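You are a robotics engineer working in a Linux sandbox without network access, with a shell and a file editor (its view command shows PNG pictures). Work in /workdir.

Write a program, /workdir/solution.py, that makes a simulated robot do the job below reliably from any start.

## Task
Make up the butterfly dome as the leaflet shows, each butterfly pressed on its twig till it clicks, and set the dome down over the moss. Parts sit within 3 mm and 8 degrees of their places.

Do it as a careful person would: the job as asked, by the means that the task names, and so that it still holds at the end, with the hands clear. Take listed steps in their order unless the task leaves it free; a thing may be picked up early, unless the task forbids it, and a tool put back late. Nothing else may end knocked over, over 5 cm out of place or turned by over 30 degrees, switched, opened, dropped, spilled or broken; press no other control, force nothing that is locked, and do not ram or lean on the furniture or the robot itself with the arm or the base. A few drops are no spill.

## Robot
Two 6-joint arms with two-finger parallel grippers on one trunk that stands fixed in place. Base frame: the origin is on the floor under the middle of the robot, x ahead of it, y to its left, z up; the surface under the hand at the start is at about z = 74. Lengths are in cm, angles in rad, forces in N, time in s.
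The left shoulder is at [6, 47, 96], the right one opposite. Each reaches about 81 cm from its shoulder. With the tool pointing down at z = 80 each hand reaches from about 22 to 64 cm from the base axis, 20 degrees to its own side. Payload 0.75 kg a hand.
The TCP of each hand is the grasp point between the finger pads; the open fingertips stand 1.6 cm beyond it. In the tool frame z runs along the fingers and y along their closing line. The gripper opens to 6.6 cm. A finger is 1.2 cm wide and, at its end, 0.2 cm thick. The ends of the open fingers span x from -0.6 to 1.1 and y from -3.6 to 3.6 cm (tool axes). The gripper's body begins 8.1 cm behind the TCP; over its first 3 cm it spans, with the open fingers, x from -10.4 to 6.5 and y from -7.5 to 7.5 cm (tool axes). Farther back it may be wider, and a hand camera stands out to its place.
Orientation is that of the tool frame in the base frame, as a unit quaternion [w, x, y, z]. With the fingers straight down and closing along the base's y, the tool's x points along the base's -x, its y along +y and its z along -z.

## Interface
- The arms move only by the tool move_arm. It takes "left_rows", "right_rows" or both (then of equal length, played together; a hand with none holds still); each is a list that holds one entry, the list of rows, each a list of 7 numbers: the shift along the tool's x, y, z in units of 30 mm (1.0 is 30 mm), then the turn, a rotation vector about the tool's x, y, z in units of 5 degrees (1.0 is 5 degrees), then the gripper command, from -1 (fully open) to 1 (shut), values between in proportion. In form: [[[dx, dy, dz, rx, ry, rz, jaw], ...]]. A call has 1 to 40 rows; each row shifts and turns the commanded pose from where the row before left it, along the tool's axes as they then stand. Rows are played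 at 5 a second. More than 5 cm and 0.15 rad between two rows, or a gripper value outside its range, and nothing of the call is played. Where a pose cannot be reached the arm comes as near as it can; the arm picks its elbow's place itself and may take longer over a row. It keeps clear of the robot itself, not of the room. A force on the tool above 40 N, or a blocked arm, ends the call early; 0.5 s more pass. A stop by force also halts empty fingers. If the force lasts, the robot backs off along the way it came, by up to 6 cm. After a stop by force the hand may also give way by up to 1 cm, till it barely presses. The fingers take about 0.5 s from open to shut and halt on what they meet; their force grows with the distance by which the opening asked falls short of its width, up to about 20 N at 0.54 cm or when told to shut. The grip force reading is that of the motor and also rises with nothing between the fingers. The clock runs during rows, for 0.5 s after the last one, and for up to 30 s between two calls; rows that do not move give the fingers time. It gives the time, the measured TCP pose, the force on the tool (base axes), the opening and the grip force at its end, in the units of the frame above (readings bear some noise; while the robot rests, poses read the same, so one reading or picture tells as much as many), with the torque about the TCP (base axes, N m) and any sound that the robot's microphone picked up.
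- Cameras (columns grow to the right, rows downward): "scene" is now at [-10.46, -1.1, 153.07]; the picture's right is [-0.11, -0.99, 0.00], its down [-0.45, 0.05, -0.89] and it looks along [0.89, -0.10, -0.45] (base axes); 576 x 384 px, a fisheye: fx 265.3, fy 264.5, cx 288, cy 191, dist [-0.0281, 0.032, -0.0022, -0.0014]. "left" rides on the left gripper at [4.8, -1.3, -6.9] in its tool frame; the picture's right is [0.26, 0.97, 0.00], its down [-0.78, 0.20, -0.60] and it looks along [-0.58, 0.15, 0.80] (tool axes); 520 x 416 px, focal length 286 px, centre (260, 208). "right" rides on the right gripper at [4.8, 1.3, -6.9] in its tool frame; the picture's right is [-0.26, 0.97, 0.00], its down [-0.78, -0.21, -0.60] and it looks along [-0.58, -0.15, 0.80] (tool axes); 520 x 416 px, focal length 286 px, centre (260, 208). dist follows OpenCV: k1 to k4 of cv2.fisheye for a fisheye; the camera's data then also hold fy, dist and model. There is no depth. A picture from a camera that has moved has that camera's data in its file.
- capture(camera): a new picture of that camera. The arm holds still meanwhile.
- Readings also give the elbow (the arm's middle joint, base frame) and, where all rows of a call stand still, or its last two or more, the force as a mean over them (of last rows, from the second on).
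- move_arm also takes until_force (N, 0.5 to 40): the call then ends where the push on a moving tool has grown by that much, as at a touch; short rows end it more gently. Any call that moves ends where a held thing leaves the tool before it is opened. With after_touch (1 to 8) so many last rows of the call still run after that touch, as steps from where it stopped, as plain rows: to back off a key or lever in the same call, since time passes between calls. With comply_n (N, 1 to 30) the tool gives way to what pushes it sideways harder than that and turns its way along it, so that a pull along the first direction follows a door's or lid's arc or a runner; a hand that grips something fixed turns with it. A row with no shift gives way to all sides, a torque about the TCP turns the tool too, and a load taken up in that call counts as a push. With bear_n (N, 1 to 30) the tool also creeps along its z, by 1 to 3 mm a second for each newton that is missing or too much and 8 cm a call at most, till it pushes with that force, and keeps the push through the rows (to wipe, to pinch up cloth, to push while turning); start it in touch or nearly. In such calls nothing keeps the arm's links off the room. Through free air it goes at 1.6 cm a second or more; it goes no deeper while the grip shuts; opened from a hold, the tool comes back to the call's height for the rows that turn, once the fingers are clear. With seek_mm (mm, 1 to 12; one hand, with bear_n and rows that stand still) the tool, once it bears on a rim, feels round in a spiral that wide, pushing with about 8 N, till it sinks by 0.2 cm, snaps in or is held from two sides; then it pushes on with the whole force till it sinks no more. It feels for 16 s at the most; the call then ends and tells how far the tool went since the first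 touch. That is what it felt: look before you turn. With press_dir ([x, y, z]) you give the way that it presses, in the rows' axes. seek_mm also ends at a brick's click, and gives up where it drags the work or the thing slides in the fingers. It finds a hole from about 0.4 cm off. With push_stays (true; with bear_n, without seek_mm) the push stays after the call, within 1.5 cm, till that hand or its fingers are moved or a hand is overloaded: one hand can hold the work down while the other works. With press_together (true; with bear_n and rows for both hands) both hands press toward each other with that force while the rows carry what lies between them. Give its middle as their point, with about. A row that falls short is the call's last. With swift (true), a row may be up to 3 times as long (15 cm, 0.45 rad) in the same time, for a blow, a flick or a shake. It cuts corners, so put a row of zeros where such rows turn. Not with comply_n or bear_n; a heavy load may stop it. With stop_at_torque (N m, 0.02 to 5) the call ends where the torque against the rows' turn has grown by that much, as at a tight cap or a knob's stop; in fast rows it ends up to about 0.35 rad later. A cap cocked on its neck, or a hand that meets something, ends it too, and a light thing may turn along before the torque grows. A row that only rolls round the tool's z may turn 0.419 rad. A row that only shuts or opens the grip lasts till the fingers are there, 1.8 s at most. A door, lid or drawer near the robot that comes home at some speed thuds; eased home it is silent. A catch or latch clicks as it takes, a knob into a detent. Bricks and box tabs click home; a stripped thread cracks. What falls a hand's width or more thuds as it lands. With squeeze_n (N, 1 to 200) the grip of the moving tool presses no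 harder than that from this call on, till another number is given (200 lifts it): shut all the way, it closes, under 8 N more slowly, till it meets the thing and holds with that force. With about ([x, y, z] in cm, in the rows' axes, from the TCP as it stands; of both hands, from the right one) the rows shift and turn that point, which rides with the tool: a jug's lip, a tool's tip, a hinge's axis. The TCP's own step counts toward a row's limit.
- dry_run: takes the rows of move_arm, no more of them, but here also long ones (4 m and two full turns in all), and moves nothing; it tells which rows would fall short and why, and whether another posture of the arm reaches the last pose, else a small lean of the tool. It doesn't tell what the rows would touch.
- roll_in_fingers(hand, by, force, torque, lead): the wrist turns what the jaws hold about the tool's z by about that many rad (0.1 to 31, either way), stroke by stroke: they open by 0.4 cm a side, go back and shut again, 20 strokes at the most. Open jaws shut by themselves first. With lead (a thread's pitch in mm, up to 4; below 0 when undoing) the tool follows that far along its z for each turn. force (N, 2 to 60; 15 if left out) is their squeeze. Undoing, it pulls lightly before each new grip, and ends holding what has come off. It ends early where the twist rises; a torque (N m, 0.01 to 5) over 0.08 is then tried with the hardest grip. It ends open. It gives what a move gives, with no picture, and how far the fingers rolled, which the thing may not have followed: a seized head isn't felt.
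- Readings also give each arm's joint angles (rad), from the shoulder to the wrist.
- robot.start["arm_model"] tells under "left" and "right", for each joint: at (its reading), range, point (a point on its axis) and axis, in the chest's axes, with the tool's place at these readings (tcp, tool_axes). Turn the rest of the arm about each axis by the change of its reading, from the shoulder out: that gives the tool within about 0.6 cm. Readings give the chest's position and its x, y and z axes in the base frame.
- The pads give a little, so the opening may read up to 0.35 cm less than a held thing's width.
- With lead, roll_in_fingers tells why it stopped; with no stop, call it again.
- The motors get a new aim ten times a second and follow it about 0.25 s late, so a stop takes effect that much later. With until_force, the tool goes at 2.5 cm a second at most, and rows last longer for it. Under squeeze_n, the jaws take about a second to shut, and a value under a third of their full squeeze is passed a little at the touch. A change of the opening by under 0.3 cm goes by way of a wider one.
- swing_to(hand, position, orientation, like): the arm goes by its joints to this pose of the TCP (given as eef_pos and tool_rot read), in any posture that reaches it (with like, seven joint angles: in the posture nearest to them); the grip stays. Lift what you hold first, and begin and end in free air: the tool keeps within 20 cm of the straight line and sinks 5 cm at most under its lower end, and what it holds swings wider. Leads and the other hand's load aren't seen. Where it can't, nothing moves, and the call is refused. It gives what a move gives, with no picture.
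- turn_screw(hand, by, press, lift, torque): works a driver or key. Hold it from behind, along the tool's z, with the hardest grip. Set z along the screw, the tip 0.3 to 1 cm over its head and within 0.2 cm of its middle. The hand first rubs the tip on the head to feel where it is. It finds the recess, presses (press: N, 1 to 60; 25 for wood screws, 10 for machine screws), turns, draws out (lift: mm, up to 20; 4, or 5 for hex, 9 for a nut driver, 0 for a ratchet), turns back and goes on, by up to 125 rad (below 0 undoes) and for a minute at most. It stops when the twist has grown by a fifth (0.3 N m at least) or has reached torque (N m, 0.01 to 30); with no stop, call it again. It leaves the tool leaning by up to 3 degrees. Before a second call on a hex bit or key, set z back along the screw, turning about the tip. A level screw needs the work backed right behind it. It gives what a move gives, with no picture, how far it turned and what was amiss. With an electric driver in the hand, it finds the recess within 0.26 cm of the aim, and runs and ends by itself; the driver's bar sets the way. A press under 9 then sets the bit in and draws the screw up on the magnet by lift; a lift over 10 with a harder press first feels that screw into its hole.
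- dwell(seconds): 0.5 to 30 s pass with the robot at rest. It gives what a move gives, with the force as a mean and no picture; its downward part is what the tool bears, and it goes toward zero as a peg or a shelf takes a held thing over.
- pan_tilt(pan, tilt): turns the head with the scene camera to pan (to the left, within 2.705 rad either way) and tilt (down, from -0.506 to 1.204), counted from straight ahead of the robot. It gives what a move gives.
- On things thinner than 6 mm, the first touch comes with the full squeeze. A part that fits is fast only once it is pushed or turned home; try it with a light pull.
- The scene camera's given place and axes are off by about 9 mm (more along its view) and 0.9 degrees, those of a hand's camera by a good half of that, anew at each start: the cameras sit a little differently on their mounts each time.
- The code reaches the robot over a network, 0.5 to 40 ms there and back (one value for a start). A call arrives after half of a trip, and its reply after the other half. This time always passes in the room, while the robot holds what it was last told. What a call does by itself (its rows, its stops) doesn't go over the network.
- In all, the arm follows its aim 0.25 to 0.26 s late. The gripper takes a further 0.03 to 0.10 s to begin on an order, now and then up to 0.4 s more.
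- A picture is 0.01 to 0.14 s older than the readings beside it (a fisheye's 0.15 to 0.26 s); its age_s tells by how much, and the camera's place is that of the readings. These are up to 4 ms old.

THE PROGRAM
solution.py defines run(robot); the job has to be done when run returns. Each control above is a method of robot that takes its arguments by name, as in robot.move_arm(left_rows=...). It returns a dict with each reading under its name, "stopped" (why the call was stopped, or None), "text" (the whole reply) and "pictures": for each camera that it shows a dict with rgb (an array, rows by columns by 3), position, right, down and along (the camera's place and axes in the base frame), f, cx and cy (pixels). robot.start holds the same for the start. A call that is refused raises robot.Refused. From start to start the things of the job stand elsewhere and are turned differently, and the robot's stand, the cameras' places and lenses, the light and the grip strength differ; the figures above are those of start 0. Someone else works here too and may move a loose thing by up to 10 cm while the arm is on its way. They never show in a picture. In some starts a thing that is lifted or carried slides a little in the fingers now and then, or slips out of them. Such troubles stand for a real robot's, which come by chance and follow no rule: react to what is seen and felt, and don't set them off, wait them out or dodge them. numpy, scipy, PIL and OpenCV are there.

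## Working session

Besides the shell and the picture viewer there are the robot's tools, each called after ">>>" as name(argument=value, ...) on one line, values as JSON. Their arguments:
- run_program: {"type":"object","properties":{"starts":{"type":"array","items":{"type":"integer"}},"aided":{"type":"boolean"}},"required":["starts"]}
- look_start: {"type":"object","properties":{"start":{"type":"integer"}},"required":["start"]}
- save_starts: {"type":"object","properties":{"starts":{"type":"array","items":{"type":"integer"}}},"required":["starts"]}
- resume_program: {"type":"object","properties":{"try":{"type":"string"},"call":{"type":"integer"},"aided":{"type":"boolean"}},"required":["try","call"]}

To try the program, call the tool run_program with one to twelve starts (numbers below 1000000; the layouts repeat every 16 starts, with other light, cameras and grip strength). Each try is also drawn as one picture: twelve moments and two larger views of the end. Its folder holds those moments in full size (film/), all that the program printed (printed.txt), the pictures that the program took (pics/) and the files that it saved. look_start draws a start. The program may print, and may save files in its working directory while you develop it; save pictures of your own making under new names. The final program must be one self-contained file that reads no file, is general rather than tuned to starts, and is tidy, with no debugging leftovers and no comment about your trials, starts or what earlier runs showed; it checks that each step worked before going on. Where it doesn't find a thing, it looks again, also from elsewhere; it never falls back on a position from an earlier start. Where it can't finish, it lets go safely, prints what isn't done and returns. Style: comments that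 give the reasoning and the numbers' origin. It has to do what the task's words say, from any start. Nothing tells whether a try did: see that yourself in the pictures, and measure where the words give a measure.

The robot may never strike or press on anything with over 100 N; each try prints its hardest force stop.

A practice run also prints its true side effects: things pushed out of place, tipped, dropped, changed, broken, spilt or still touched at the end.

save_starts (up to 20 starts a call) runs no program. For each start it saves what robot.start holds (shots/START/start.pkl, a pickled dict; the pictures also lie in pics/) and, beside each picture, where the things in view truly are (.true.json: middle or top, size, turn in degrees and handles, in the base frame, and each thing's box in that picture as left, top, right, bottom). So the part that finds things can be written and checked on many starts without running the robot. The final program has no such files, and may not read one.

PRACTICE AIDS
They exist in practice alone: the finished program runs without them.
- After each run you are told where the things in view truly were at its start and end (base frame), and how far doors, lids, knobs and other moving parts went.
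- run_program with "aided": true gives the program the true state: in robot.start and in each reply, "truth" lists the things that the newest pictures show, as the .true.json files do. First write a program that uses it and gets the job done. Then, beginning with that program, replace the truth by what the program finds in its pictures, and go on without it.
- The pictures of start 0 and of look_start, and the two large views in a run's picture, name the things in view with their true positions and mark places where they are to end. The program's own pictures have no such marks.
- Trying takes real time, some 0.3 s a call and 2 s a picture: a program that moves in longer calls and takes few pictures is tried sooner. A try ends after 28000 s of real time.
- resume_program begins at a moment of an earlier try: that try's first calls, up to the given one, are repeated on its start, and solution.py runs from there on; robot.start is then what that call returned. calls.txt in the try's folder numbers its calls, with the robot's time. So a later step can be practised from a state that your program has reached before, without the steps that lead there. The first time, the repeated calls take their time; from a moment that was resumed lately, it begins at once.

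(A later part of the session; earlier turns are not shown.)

>>> run_program(starts=[48,49,50,51,52,54,56,57,58,59,62,63], aided=true)

```text
start 48: the program ran to its end; ended at 1336 s after 542 calls; force stops 0; side effects: none; picture: runs/023_start48/film.png
truly, at the start (base frame, cm): toadstool middle [56.4, 34.1, 77.2], turned 52.0 degrees; toadstool middle [59.3, 23.8, 77.2], turned 60.0 degrees; crystal point middle [63.6, 15.9, 77.8], turned -105.0 degrees; long twig middle [39.0, 19.5, 79.9], turned -90.0 degrees; long twig middle [51.0, 19.5, 79.9], turned -90.0 degrees; short twig middle [57.0, 19.5, 78.2], turned -90.0 degrees; short twig middle [45.0, 19.5, 78.2], turned -90.0 degrees; clear dome middle [56.8, -16.5, 83.3], turned -90.0 degrees; blue butterfly middle [45.1, -11.5, 77.0], turned -90.0 degrees; orange butterfly middle [37.6, -20.0, 77.0], turned -90.0 degrees; yellow butterfly middle [37.6, -11.5, 77.0], turned -90.0 degrees; pink butterfly middle [45.1, -20.0, 77.0], turned -90.0 degrees; mossy base middle [49.5, 3.5, 76.3], turned -90.0 degrees; butterfly dome project board middle [48.5, 3.5, 75.3], turned -90.0 degrees
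truly, at the end (base frame, cm): long twig middle [52.0, 6.6, 80.9], turned -73.0 degrees; long twig middle [56.6, 17.2, 75.7], turned -93.0 degrees; short twig middle [56.1, 12.8, 75.7], turned -10.0 degrees; short twig middle [47.4, 0.1, 79.2], turned 124.0 degrees; clear dome middle [56.8, -16.5, 83.3], turned -90.0 degrees; blue butterfly middle [45.1, -11.5, 77.0], turned -90.0 degrees; orange butterfly middle [37.6, -20.0, 77.0], turned -90.0 degrees; yellow butterfly middle [37.5, -11.5, 77.0], turned -94.0 degrees; pink butterfly middle [47.7, -16.8, 76.2], turned -55.0 degrees
Trouble: the short twig can't be made out in the fingers.
Trouble: the long twig can't be made out in the fingers.
Trouble: the long twig can't be made out in the fingers.
Trouble: the left arm doesn't reach that far.
Trouble: the long twig can't be made out in the fingers.
Trouble: the pink butterfly can't be made out in the fingers.
Trouble: the fingers closed to 0.4 on the pink butterfly.
Trouble: the pink butterfly can't be gripped.
Trouble: the pink butterfly can't be gripped.
Trouble: the pink butterfly can't be gripped.
Trouble: the pink butterfly can't be gripped.
Trouble: the pink butterfly can't be gripped.
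Trouble: the pink butterfly can't be gripped.
Trouble: the pink butterfly can't be gripped.
Trouble: the pink butterfly can't be gripped.
Not done: pink butterfly on the front right twig.
Not done: blue butterfly on the rear left twig.

start 49: the program ran to its end; ended at 1924 s after 614 calls; force stops 0; side effects: bd twig0 on the floor; picture: runs/023_start49/film.png
truly, at the start (base frame, cm): toadstool middle [52.3, 18.8, 77.2], turned 102.0 degrees; toadstool middle [68.3, 18.2, 77.2], turned 164.0 degrees; crystal point middle [57.3, 28.8, 77.8], turned 151.0 degrees; long twig middle [44.0, 14.5, 79.9], turned -90.0 degrees; long twig middle [56.0, 14.5, 79.9], turned -90.0 degrees; short twig middle [62.0, 14.5, 78.2], turned -90.0 degrees; short twig middle [50.0, 14.5, 78.2], turned -90.0 degrees; clear dome middle [61.8, -21.5, 83.3], turned -90.0 degrees; blue butterfly middle [50.1, -16.5, 77.0], turned -90.0 degrees; orange butterfly middle [42.6, -25.0, 77.0], turned -90.0 degrees; yellow butterfly middle [42.6, -16.5, 77.0], turned -90.0 degrees; pink butterfly middle [50.1, -25.0, 77.0], turned -90.0 degrees; mossy base middle [54.5, -1.5, 76.3], turned -90.0 degrees; butterfly dome project board middle [53.5, -1.5, 75.3], turned -90.0 degrees
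truly, at the end (base frame, cm): toadstool middle [52.4, 20.1, 76.1], turned 104.0 degrees; toadstool middle [68.3, 18.2, 77.2], turned 164.0 degrees; long twig middle [30.8, 25.2, 0.6], turned -47.0 degrees; long twig middle [58.5, 12.1, 75.7], turned 94.0 degrees; short twig middle [69.3, 8.4, 75.7], turned -161.0 degrees; short twig middle [52.4, -4.9, 79.2], turned -41.0 degrees; clear dome middle [61.8, -21.5, 83.3], turned -90.0 degrees; blue butterfly middle [50.1, -16.5, 77.0], turned -90.0 degrees; orange butterfly middle [42.6, -25.0, 77.0], turned -90.0 degrees; yellow butterfly middle [42.6, -16.5, 77.0], turned -90.0 degrees; pink butterfly middle [50.1, -25.0, 77.0], turned -90.0 degrees
Trouble: the short twig can't be made out in the fingers.
Trouble: the long twig can't be made out in the fingers.
Trouble: the left arm was stopped: stopped in row 31 (left hand): the held thing left the tool; the commanded pose is now the measured one.
Trouble: the long twig can't be made out in the fingers.
Trouble: the long twig can't be gripped.
Trouble: the long twig can't be made out in the fingers.
Trouble: the left arm was stopped: it fell short.
Trouble: the long twig can't be made out in the fingers.
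Trouble: the long twig can't be made out in the fingers.
Trouble: the long twig can't be made out in the fingers.
Trouble: the long twig can't be gripped.
Not done: long twig in the rear left hole.
Not done: pink butterfly on the front right twig.
Not done: blue butterfly on the rear left twig.

start 50: the program ran to its end; ended at 1745 s after 704 calls; force stops 0; side effects: none; picture: runs/023_start50/film.png
truly, at the start (base frame, cm): toadstool middle [66.1, 15.3, 76.1], turned -103.0 degrees; toadstool middle [30.5, 22.3, 76.1], turned 33.0 degrees; crystal point middle [37.2, 8.1, 77.8], turned -48.0 degrees; long twig middle [39.0, 14.5, 79.9], turned -90.0 degrees; long twig middle [51.0, 14.5, 79.9], turned -90.0 degrees; short twig middle [57.0, 14.5, 78.2], turned -90.0 degrees; short twig middle [45.0, 14.5, 78.2], turned -90.0 degrees; clear dome middle [58.1, -22.4, 83.3], turned -116.0 degrees; blue butterfly middle [45.1, -16.5, 77.0], turned -90.0 degrees; orange butterfly middle [37.6, -25.0, 77.0], turned -90.0 degrees; yellow butterfly middle [37.6, -16.5, 77.0], turned -90.0 degrees; pink butterfly middle [45.1, -25.0, 77.0], turned -90.0 degrees; mossy base middle [49.5, -1.5, 76.3], turned -90.0 degrees; butterfly dome project board middle [48.5, -1.5, 75.3], turned -90.0 degrees
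truly, at the end (base frame, cm): toadstool middle [66.1, 15.3, 76.1], turned -103.0 degrees; toadstool middle [30.5, 22.3, 76.1], turned 33.0 degrees; crystal point middle [37.2, 8.1, 77.8], turned -48.0 degrees; long twig middle [52.0, 1.7, 80.9], turned -159.0 degrees; long twig middle [48.7, 12.3, 75.7], turned -90.0 degrees; short twig middle [69.8, 1.5, 74.6], turned -26.0 degrees; clear dome middle [58.1, -22.4, 83.3], turned -116.0 degrees; orange butterfly middle [37.6, -25.0, 77.0], turned -90.0 degrees; yellow butterfly middle [37.6, -16.5, 77.0], turned -90.0 degrees; pink butterfly middle [43.9, -13.5, 75.9], turned 47.0 degrees
Trouble: the short twig can't be made out in the fingers.
Trouble: the short twig can't be made out in the fingers.
Trouble: the short twig can't be made out in the fingers.
Trouble: the long twig can't be made out in the fingers.
Trouble: the long twig can't be made out in the fingers.
Trouble: the long twig can't be made out in the fingers.
Trouble: the long twig isn't where it was.
Trouble: the pink butterfly can't be made out in the fingers.
Trouble: the pink butterfly isn't where it was.
Trouble: the right arm was stopped: it fell short.
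Trouble: the fingers closed to 1.4 on the pink butterfly.
Trouble: the pink butterfly isn't where it was.
Trouble: the pink butterfly can't be gripped.
Trouble: the pink butterfly can't be gripped.
Trouble: the pink butterfly can't be made out in the fingers.
Not done: pink butterfly on the front right twig.
Not done: blue butterfly on the rear left twig.

start 51: the program ran to its end; ended at 948 s after 403 calls; force stops 0; side effects: none; picture: runs/023_start51/film.png
truly, at the start (base frame, cm): toadstool middle [30.5, -13.4, 75.1], turned 113.0 degrees; toadstool middle [39.8, 27.6, 76.1], turned -59.0 degrees; crystal point middle [37.1, 2.3, 77.8], turned -92.0 degrees; long twig middle [39.0, 9.5, 79.9], turned -90.0 degrees; long twig middle [51.0, 9.5, 79.9], turned -90.0 degrees; short twig middle [57.0, 9.5, 78.2], turned -90.0 degrees; short twig middle [45.0, 9.5, 78.2], turned -90.0 degrees; clear dome middle [56.8, -26.5, 83.3], turned -90.0 degrees; blue butterfly middle [45.1, -21.5, 77.0], turned -90.0 degrees; orange butterfly middle [37.6, -30.0, 77.0], turned -90.0 degrees; yellow butterfly middle [37.6, -21.5, 77.0], turned -90.0 degrees; pink butterfly middle [45.1, -30.0, 77.0], turned -90.0 degrees; mossy base middle [49.5, -6.5, 76.3], turned -90.0 degrees; butterfly dome project board middle [48.5, -6.5, 75.3], turned -90.0 degrees; green t-shirt middle [66.5, -57.4, 77.5], its own corners (two of the hem, then the upper outer ends) [[62.2, -57.4, 74.5], [66.5, -59.0, 74.5], [71.4, -65.4, 74.5], [65.4, -46.8, 74.7]], the middle of its top edge [71.5, -54.9, 74.5], 20% lying open; shirt basket middle [67.0, -57.0, 76.5], turned -90.0 degrees
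truly, at the end (base frame, cm): toadstool middle [30.5, -13.2, 75.0], turned 114.0 degrees; toadstool middle [39.8, 27.6, 76.1], turned -59.0 degrees; crystal point middle [37.1, 2.3, 77.8], turned -92.0 degrees; long twig middle [52.0, -3.4, 80.9], turned -108.0 degrees; long twig middle [51.0, 9.5, 79.9], turned -90.0 degrees; short twig middle [52.6, 6.9, 76.7], turned -168.0 degrees; short twig middle [47.4, -9.9, 79.2], turned -44.0 degrees; clear dome middle [56.8, -26.5, 83.3], turned -90.0 degrees; blue butterfly middle [45.0, -21.5, 77.0], turned -90.0 degrees; orange butterfly middle [37.5, -30.0, 77.0], turned -90.0 degrees; yellow butterfly middle [37.5, -21.5, 77.0], turned -90.0 degrees; pink butterfly middle [39.4, -32.2, 75.9], turned -36.0 degrees
Trouble: the short twig can't be put there as it is held.
Trouble: the pink butterfly can't be made out in the fingers.
Trouble: the pink butterfly can't be gripped.
Trouble: the pink butterfly can't be gripped.
Trouble: the pink butterfly can't be gripped.
Trouble: the pink butterfly can't be gripped.
Trouble: the pink butterfly can't be gripped.
Trouble: the pink butterfly can't be gripped.
Trouble: the pink butterfly can't be gripped.
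Trouble: the pink butterfly can't be gripped.
Trouble: the pink butterfly can't be gripped.
Not done: pink butterfly on the front right twig.
Not done: blue butterfly on the rear left twig.

start 52: the program ran to its end; ended at 808 s after 313 calls; force stops 0; side effects: none; picture: runs/023_start52/film.png
truly, at the start (base frame, cm): toadstool middle [33.6, 2.7, 77.2], turned 100.0 degrees; toadstool middle [39.6, 35.6, 77.2], turned -45.0 degrees; crystal point middle [50.7, 35.8, 77.8], turned -52.0 degrees; long twig middle [39.0, 19.5, 79.9], turned -90.0 degrees; long twig middle [51.0, 19.5, 79.9], turned -90.0 degrees; short twig middle [57.0, 19.5, 78.2], turned -90.0 degrees; short twig middle [45.0, 19.5, 78.2], turned -90.0 degrees; clear dome middle [56.8, -16.5, 83.3], turned -90.0 degrees; blue butterfly middle [45.1, -11.5, 77.0], turned -90.0 degrees; orange butterfly middle [37.6, -20.0, 77.0], turned -90.0 degrees; yellow butterfly middle [37.6, -11.5, 77.0], turned -90.0 degrees; pink butterfly middle [45.1, -20.0, 77.0], turned -90.0 degrees; mossy base middle [49.5, 3.5, 76.3], turned -90.0 degrees; butterfly dome project board middle [48.5, 3.5, 75.3], turned -90.0 degrees
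truly, at the end (base frame, cm): toadstool middle [33.6, 2.7, 77.2], turned 100.0 degrees; toadstool middle [39.6, 35.6, 77.2], turned -45.0 degrees; long twig middle [52.0, 6.6, 80.9], turned 132.0 degrees; long twig middle [51.0, 19.5, 79.9], turned -90.0 degrees; short twig middle [47.4, 0.0, 79.2], turned -34.0 degrees; short twig middle [35.9, 15.1, 75.7], turned -171.0 degrees; clear dome middle [56.8, -16.5, 83.3], turned -90.0 degrees; blue butterfly middle [45.0, -12.0, 77.2], turned -107.0 degrees; orange butterfly middle [37.6, -20.0, 77.0], turned -90.0 degrees; yellow butterfly middle [37.6, -11.5, 77.0], turned -90.0 degrees; pink butterfly middle [45.8, -15.2, 76.2], turned -58.0 degrees
Trouble: the short twig can't be made out in the fingers.
Trouble: the pink butterfly can't be made out in the fingers.
Trouble: the pink butterfly can't be gripped.
Trouble: the pink butterfly can't be gripped.
Trouble: the pink butterfly can't be gripped.
Trouble: the pink butterfly can't be gripped.
Trouble: the pink butterfly can't be gripped.
Trouble: the pink butterfly can't be gripped.
Trouble: the pink butterfly can't be gripped.
Trouble: the pink butterfly can't be gripped.
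Trouble: the pink butterfly can't be gripped.
Not done: pink butterfly on the front right twig.
Not done: blue butterfly on the rear left twig.

start 54: the program ran to its end; ended at 716 s after 268 calls; force stops 0; side effects: none; picture: runs/023_start54/film.png
truly, at the start (base frame, cm): toadstool middle [30.0, 16.2, 77.2], turned -171.0 degrees; crystal point middle [55.3, 26.1, 77.8], turned 179.0 degrees; long twig middle [34.0, 19.5, 79.9], turned -90.0 degrees; long twig middle [46.0, 19.5, 79.9], turned -90.0 degrees; short twig middle [52.0, 19.5, 78.2], turned -90.0 degrees; short twig middle [40.0, 19.5, 78.2], turned -90.0 degrees; clear dome middle [51.8, -16.5, 83.3], turned -90.0 degrees; blue butterfly middle [40.1, -11.5, 77.0], turned -90.0 degrees; orange butterfly middle [32.6, -20.0, 77.0], turned -90.0 degrees; yellow butterfly middle [32.6, -11.5, 77.0], turned -90.0 degrees; pink butterfly middle [40.1, -20.0, 77.0], turned -90.0 degrees; mossy base middle [44.5, 3.5, 76.3], turned -90.0 degrees; butterfly dome project board middle [43.5, 3.5, 75.3], turned -90.0 degrees
truly, at the end (base frame, cm): toadstool middle [30.0, 16.2, 77.2], turned -172.0 degrees; long twig middle [47.0, 6.7, 80.9], turned 47.0 degrees; long twig middle [46.0, 19.5, 79.9], turned -90.0 degrees; short twig middle [42.2, 0.3, 79.2], turned 109.0 degrees; clear dome middle [51.8, -16.5, 83.3], turned -90.0 degrees; blue butterfly middle [38.8, -9.8, 76.5], turned 168.0 degrees; orange butterfly middle [32.5, -20.0, 77.0], turned -90.0 degrees; yellow butterfly middle [32.5, -11.5, 77.0], turned -90.0 degrees; pink butterfly middle [41.5, -8.3, 76.1], turned -57.0 degrees
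Trouble: the pink butterfly can't be made out in the fingers.
Trouble: the pink butterfly can't be gripped.
Trouble: the pink butterfly can't be gripped.
Trouble: the pink butterfly can't be gripped.
Trouble: the pink butterfly can't be gripped.
Trouble: the pink butterfly can't be gripped.
Trouble: the pink butterfly can't be gripped.
Trouble: the pink butterfly can't be gripped.
Trouble: the pink butterfly can't be gripped.
Trouble: the pink butterfly can't be gripped.
Not done: pink butterfly on the front right twig.
Not done: blue butterfly on the rear left twig.

start 56: the program ran to its end; ended at 955 s after 368 calls; force stops 0; side effects: none; picture: runs/023_start56/film.png
truly, at the start (base frame, cm): toadstool middle [54.1, 18.5, 77.2], turned -19.0 degrees; toadstool middle [31.2, 19.3, 77.2], turned -179.0 degrees; long twig middle [29.0, 14.5, 79.9], turned -90.0 degrees; long twig middle [41.0, 14.5, 79.9], turned -90.0 degrees; short twig middle [47.0, 14.5, 78.2], turned -90.0 degrees; short twig middle [35.0, 14.5, 78.2], turned -90.0 degrees; clear dome middle [46.8, -21.5, 83.3], turned -90.0 degrees; blue butterfly middle [35.1, -16.5, 77.0], turned -90.0 degrees; orange butterfly middle [27.6, -25.0, 77.0], turned -90.0 degrees; yellow butterfly middle [27.6, -16.5, 77.0], turned -90.0 degrees; pink butterfly middle [35.1, -25.0, 77.0], turned -90.0 degrees; mossy base middle [39.5, -1.5, 76.3], turned -90.0 degrees; butterfly dome project board middle [38.5, -1.5, 75.3], turned -90.0 degrees; butterfly dome leaflet middle [70.1, 8.7, 87.3], turned -86.0 degrees
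truly, at the end (base frame, cm): toadstool middle [31.2, 19.3, 77.2], turned -179.0 degrees; long twig middle [42.0, 1.6, 80.9], turned -122.0 degrees; long twig middle [41.0, 14.5, 79.9], turned -90.0 degrees; short twig middle [37.4, -5.0, 79.2], turned 113.0 degrees; clear dome middle [46.8, -21.5, 83.3], turned -90.0 degrees; blue butterfly middle [35.0, -16.5, 77.0], turned -91.0 degrees; orange butterfly middle [27.6, -25.0, 77.0], turned -90.0 degrees; yellow butterfly middle [27.6, -16.5, 77.0], turned -90.0 degrees; pink butterfly middle [37.8, -17.6, 76.1], turned -81.0 degrees; green t-shirt middle [56.5, -52.4, 77.5], its own corners (two of the hem, then the upper outer ends) [[52.2, -52.4, 74.5], [56.5, -54.0, 74.5], [61.4, -60.4, 74.5], [55.4, -41.8, 74.7]], the middle of its top edge [61.5, -49.9, 74.5], 20% lying open; purple t-shirt middle [57.5, 49.4, 77.5], its own corners (two of the hem, then the upper outer ends) [[61.8, 49.4, 74.5], [57.5, 51.0, 74.5], [52.6, 57.4, 74.5], [58.6, 38.8, 74.7]], the middle of its top edge [52.5, 46.9, 74.5], 20% lying open
Trouble: the pink butterfly can't be made out in the fingers.
Trouble: the pink butterfly can't be made out in the fingers.
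Trouble: the pink butterfly can't be made out in the fingers.
Trouble: the pink butterfly can't be made out in the fingers.
Trouble: the pink butterfly can't be gripped.
Trouble: the pink butterfly can't be gripped.
Trouble: the pink butterfly can't be gripped.
Trouble: the pink butterfly can't be gripped.
Trouble: the pink butterfly can't be gripped.
Trouble: the pink butterfly can't be gripped.
Not done: pink butterfly on the front right twig.
Not done: blue butterfly on the rear left twig.

start 57: the program ran to its end; ended at 1550 s after 616 calls; force stops 0; side effects: none; picture: runs/023_start57/film.png
truly, at the start (base frame, cm): toadstool middle [30.5, 32.5, 77.2], turned -141.0 degrees; toadstool middle [26.8, 24.0, 76.1], turned 44.0 degrees; crystal point middle [51.7, 33.0, 77.8], turned -55.0 degrees; long twig middle [34.0, 19.5, 79.9], turned -90.0 degrees; long twig middle [46.0, 19.5, 79.9], turned -90.0 degrees; short twig middle [40.0, 19.5, 78.2], turned -90.0 degrees; clear dome middle [51.8, -16.5, 83.3], turned -90.0 degrees; blue butterfly middle [40.1, -11.5, 77.0], turned -90.0 degrees; orange butterfly middle [32.6, -20.0, 77.0], turned -90.0 degrees; yellow butterfly middle [32.6, -11.5, 77.0], turned -90.0 degrees; pink butterfly middle [40.1, -20.0, 77.0], turned -90.0 degrees; mossy base middle [44.5, 3.5, 76.3], turned -90.0 degrees; butterfly dome project board middle [43.5, 3.5, 75.3], turned -90.0 degrees; purple t-shirt middle [62.5, 54.4, 77.5], its own corners (two of the hem, then the upper outer ends) [[66.8, 54.4, 74.5], [62.5, 56.0, 74.5], [57.6, 62.4, 74.5], [63.5, 43.8, 74.7]], the middle of its top edge [57.4, 52.0, 74.5], 20% lying open; shirt basket middle [62.0, 54.0, 76.5], turned -90.0 degrees
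truly, at the end (base frame, cm): toadstool middle [30.5, 32.5, 77.2], turned -141.0 degrees; toadstool middle [26.8, 24.0, 76.1], turned 44.0 degrees; long twig middle [34.0, 19.5, 79.9], turned -90.0 degrees; long twig middle [42.4, 0.1, 80.9], turned -8.0 degrees; short twig middle [38.4, 12.0, 75.7], turned -174.0 degrees; clear dome middle [51.8, -16.5, 83.3], turned -90.0 degrees; blue butterfly middle [36.8, -13.5, 75.9], turned -34.0 degrees; orange butterfly middle [32.6, -20.0, 77.0], turned -90.0 degrees; yellow butterfly middle [32.6, -11.4, 77.0], turned -86.0 degrees; pink butterfly middle [33.7, -14.8, 76.1], turned 103.0 degrees
Trouble: the short twig can't be made out in the fingers.
Trouble: the short twig can't be made out in the fingers.
Trouble: the short twig can't be made out in the fingers.
Trouble: the short twig can't be gripped.
Trouble: the left arm didn't get where it was sent.
Trouble: the pink butterfly can't be made out in the fingers.
Trouble: the pink butterfly can't be made out in the fingers.
Trouble: the pink butterfly can't be made out in the fingers.
Trouble: the pink butterfly can't be gripped.
Trouble: the pink butterfly can't be gripped.
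Trouble: the pink butterfly can't be gripped.
Trouble: the pink butterfly can't be gripped.
Trouble: the pink butterfly can't be gripped.
Trouble: the pink butterfly can't be gripped.
Trouble: the pink butterfly can't be gripped.
Not done: pink butterfly on the front right twig.
Not done: blue butterfly on the rear left twig.

start 58: the program ran to its end; ended at 1100 s after 461 calls; force stops 0; side effects: none; picture: runs/023_start58/film.png
truly, at the start (base frame, cm): toadstool middle [65.3, 21.1, 76.1], turned 63.0 degrees; toadstool middle [30.3, 1.9, 76.1], turned 48.0 degrees; crystal point middle [55.3, 10.8, 77.8], turned -51.0 degrees; long twig middle [39.0, 14.5, 79.9], turned -90.0 degrees; long twig middle [51.0, 14.5, 79.9], turned -90.0 degrees; short twig middle [57.0, 14.5, 78.2], turned -90.0 degrees; short twig middle [45.0, 14.5, 78.2], turned -90.0 degrees; clear dome middle [56.8, -21.5, 83.3], turned -90.0 degrees; blue butterfly middle [45.1, -16.5, 77.0], turned -90.0 degrees; orange butterfly middle [37.6, -25.0, 77.0], turned -90.0 degrees; yellow butterfly middle [37.6, -16.5, 77.0], turned -90.0 degrees; pink butterfly middle [45.1, -25.0, 77.0], turned -90.0 degrees; mossy base middle [49.5, -1.5, 76.3], turned -90.0 degrees; butterfly dome project board middle [48.5, -1.5, 75.3], turned -90.0 degrees
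truly, at the end (base frame, cm): toadstool middle [65.3, 21.1, 76.1], turned 63.0 degrees; toadstool middle [30.3, 1.9, 76.1], turned 48.0 degrees; crystal point middle [55.3, 10.8, 77.8], turned -51.0 degrees; long twig middle [52.0, 1.6, 80.9], turned 125.0 degrees; long twig middle [48.4, 19.7, 75.7], turned -116.0 degrees; clear dome middle [56.8, -21.5, 83.3], turned -90.0 degrees; blue butterfly middle [45.1, -16.6, 77.0], turned -138.0 degrees; orange butterfly middle [37.5, -25.0, 77.0], turned -61.0 degrees; yellow butterfly middle [37.6, -16.5, 77.0], turned -40.0 degrees; pink butterfly middle [38.0, -13.2, 75.9], turned -53.0 degrees
Trouble: the short twig can't be made out in the fingers.
Trouble: the long twig can't be made out in the fingers.
Trouble: the pink butterfly can't be made out in the fingers.
Trouble: the pink butterfly can't be gripped.
Trouble: the pink butterfly can't be gripped.
Trouble: the pink butterfly can't be gripped.
Trouble: the pink butterfly can't be gripped.
Trouble: the pink butterfly can't be gripped.
Trouble: the pink butterfly can't be gripped.
Trouble: the pink butterfly isn't where it was.
Not done: pink butterfly on the front right twig.
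Not done: blue butterfly on the rear left twig.

start 59: the program ran to its end; ended at 714 s after 286 calls; force stops 0; side effects: none; picture: runs/023_start59/film.png
truly, at the start (base frame, cm): toadstool middle [61.3, 4.8, 77.2], turned 159.0 degrees; toadstool middle [60.2, -4.3, 77.2], turned 73.0 degrees; crystal point middle [29.5, -11.3, 76.7], turned 49.0 degrees; long twig middle [39.0, 4.5, 79.9], turned -90.0 degrees; long twig middle [51.0, 4.5, 79.9], turned -90.0 degrees; short twig middle [57.0, 4.5, 78.2], turned -90.0 degrees; short twig middle [45.0, 4.5, 78.2], turned -90.0 degrees; clear dome middle [56.8, -31.5, 83.3], turned -90.0 degrees; blue butterfly middle [45.1, -26.5, 77.0], turned -90.0 degrees; orange butterfly middle [37.6, -35.0, 77.0], turned -90.0 degrees; yellow butterfly middle [37.6, -26.5, 77.0], turned -90.0 degrees; pink butterfly middle [45.1, -35.0, 77.0], turned -90.0 degrees; mossy base middle [49.5, -11.5, 76.3], turned -90.0 degrees; butterfly dome project board middle [48.5, -11.5, 75.3], turned -90.0 degrees
truly, at the end (base frame, cm): toadstool middle [60.2, -4.3, 77.2], turned 73.0 degrees; crystal point middle [29.5, -11.3, 76.7], turned 49.0 degrees; long twig middle [52.0, -8.4, 80.9], turned -110.0 degrees; long twig middle [51.0, 4.5, 79.9], turned -90.0 degrees; short twig middle [47.4, -14.9, 79.2], turned -131.0 degrees; clear dome middle [56.8, -31.5, 83.3], turned -90.0 degrees; blue butterfly middle [45.0, -26.4, 77.0], turned -87.0 degrees; orange butterfly middle [37.6, -35.0, 77.0], turned -90.0 degrees; yellow butterfly middle [37.6, -26.5, 77.0], turned -90.0 degrees; pink butterfly middle [47.1, -29.4, 76.1], turned -111.0 degrees
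Trouble: the pink butterfly can't be made out in the fingers.
Trouble: the pink butterfly can't be made out in the fingers.
Trouble: the pink butterfly can't be gripped.
Trouble: the pink butterfly can't be gripped.
Trouble: the pink butterfly can't be gripped.
Trouble: the pink butterfly can't be gripped.
Trouble: the pink butterfly can't be gripped.
Trouble: the pink butterfly can't be gripped.
Trouble: the pink butterfly can't be gripped.
Trouble: the pink butterfly can't be gripped.
Not done: pink butterfly on the front right twig.
Not done: blue butterfly on the rear left twig.

start 62: the program ran to its end; ended at 909 s after 419 calls; force stops 0; side effects: none; picture: runs/023_start62/film.png
truly, at the start (base frame, cm): toadstool middle [45.4, 26.7, 77.2], turned 16.0 degrees; toadstool middle [33.1, 4.0, 77.2], turned -129.0 degrees; crystal point middle [56.2, 30.8, 77.8], turned 161.0 degrees; long twig middle [39.0, 14.5, 79.9], turned -90.0 degrees; long twig middle [51.0, 14.5, 79.9], turned -90.0 degrees; short twig middle [57.0, 14.5, 78.2], turned -90.0 degrees; short twig middle [45.0, 14.5, 78.2], turned -90.0 degrees; clear dome middle [56.8, -21.5, 83.3], turned -90.0 degrees; blue butterfly middle [45.1, -16.5, 77.0], turned -90.0 degrees; orange butterfly middle [37.6, -25.0, 77.0], turned -90.0 degrees; yellow butterfly middle [37.6, -16.5, 77.0], turned -90.0 degrees; pink butterfly middle [45.1, -25.0, 77.0], turned -90.0 degrees; mossy base middle [49.5, -1.5, 76.3], turned -90.0 degrees; butterfly dome project board middle [48.5, -1.5, 75.3], turned -90.0 degrees
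truly, at the end (base frame, cm): toadstool middle [45.4, 26.7, 77.2], turned 16.0 degrees; toadstool middle [33.1, 4.0, 77.2], turned -129.0 degrees; long twig middle [39.0, 14.5, 79.9], turned -90.0 degrees; long twig middle [52.0, 1.6, 80.9], turned -103.0 degrees; short twig middle [47.4, -4.9, 79.2], turned -44.0 degrees; clear dome middle [56.8, -21.5, 83.3], turned -90.0 degrees; blue butterfly middle [45.1, -16.5, 77.0], turned -103.0 degrees; orange butterfly middle [37.6, -25.0, 77.0], turned -90.0 degrees; yellow butterfly middle [37.6, -16.5, 77.0], turned -93.0 degrees; pink butterfly middle [38.7, -9.2, 75.9], turned -32.0 degrees
Trouble: the pink butterfly can't be put there as it is held.
Trouble: the pink butterfly can't be made out in the fingers.
Trouble: the pink butterfly can't be gripped.
Trouble: the pink butterfly can't be gripped.
Trouble: the pink butterfly can't be gripped.
Trouble: the pink butterfly can't be gripped.
Trouble: the pink butterfly can't be gripped.
Not done: pink butterfly on the front right twig.
Not done: blue butterfly on the rear left twig.

start 63: the program ran to its end; ended at 999 s after 428 calls; force stops 0; side effects: none; picture: runs/023_start63/film.png
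truly, at the start (base frame, cm): toadstool middle [44.6, 17.1, 77.2], turned 12.0 degrees; toadstool middle [44.6, -3.8, 77.2], turned -128.0 degrees; crystal point middle [61.9, 19.3, 77.8], turned 178.0 degrees; long twig middle [49.0, 14.5, 79.9], turned -90.0 degrees; long twig middle [61.0, 14.5, 79.9], turned -90.0 degrees; short twig middle [67.0, 14.5, 78.2], turned -90.0 degrees; short twig middle [55.0, 14.5, 78.2], turned -90.0 degrees; clear dome middle [66.8, -21.5, 83.3], turned -90.0 degrees; blue butterfly middle [55.1, -16.5, 77.0], turned -90.0 degrees; orange butterfly middle [47.6, -25.0, 77.0], turned -90.0 degrees; yellow butterfly middle [47.6, -16.5, 77.0], turned -90.0 degrees; pink butterfly middle [55.1, -25.0, 77.0], turned -90.0 degrees; butterfly dome project board middle [58.5, -1.5, 75.3], turned -90.0 degrees; mossy base middle [59.5, -1.5, 76.3], turned -90.0 degrees
truly, at the end (base frame, cm): toadstool middle [44.6, 17.1, 77.2], turned 12.0 degrees; toadstool middle [44.6, -3.8, 77.2], turned -128.0 degrees; long twig middle [58.6, 10.0, 75.7], turned -60.0 degrees; long twig middle [62.0, 1.6, 80.9], turned -128.0 degrees; short twig middle [67.0, 14.5, 78.2], turned -90.0 degrees; short twig middle [57.4, -4.9, 79.2], turned -25.0 degrees; clear dome middle [66.8, -21.5, 83.3], turned -90.0 degrees; blue butterfly middle [55.1, -16.5, 77.0], turned -90.0 degrees; orange butterfly middle [47.5, -25.0, 77.0], turned -85.0 degrees; yellow butterfly middle [49.0, -16.6, 76.6], turned -117.0 degrees; pink butterfly middle [50.6, -11.2, 75.9], turned 15.0 degrees
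Trouble: the long twig can't be made out in the fingers.
Trouble: the pink butterfly can't be made out in the fingers.
Trouble: the pink butterfly can't be gripped.
Trouble: the right arm was stopped: stopped in row 4 (right hand): the held thing left the tool; the commanded pose is now the measured one.
Trouble: the pink butterfly can't be gripped.
Trouble: the pink butterfly can't be gripped.
Trouble: the pink butterfly isn't where it was.
Trouble: the pink butterfly isn't where it was.
Trouble: the pink butterfly can't be gripped.
Not done: pink butterfly on the front right twig.
Not done: blue butterfly on the rear left twig.
```

```bash
cd /workdir && ls && wc -l src/*.py dev/*.py
```

```text
dev
pics
runs
shots
solution.py
src
start0
tmp
trace.txt
   116 src/a_head.py
    31 src/b0_solid.py
   135 src/b1_kit.py
   205 src/c_vision.py
   224 src/d_arm.py
   132 src/e_space.py
   190 src/f_look.py
   125 src/g_find.py
   147 src/h0_plan.py
   215 src/h1_work.py
   164 src/i_job.py
    36 dev/ba0.py
    28 dev/ba1.py
    16 dev/cover.py
    69 dev/debug.py
    20 dev/drops.py
    26 dev/e1.py
    28 dev/e10.py
    42 dev/e11.py
    44 dev/e12.py
     7 dev/e13.py
    24 dev/e2.py
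    22 dev/e3.py
    12 dev/e4.py
    26 dev/e5.py
    34 dev/e6.py
    39 dev/e7.py
    30 dev/e8.py
    23 dev/e9.py
     9 dev/ed.py
     4 dev/fake.py
    12 dev/final.py
    70 dev/lib0.py
    82 dev/lib1.py
    14 dev/load.py
     9 dev/mont.py
    27 dev/plans.py
    19 dev/presses.py
    21 dev/recal.py
    22 dev/rings0.py
    18 dev/search.py
    41 dev/shape2.py
    54 dev/shapefit.py
    17 dev/show.py
    12 dev/slides.py
  2641 total
```

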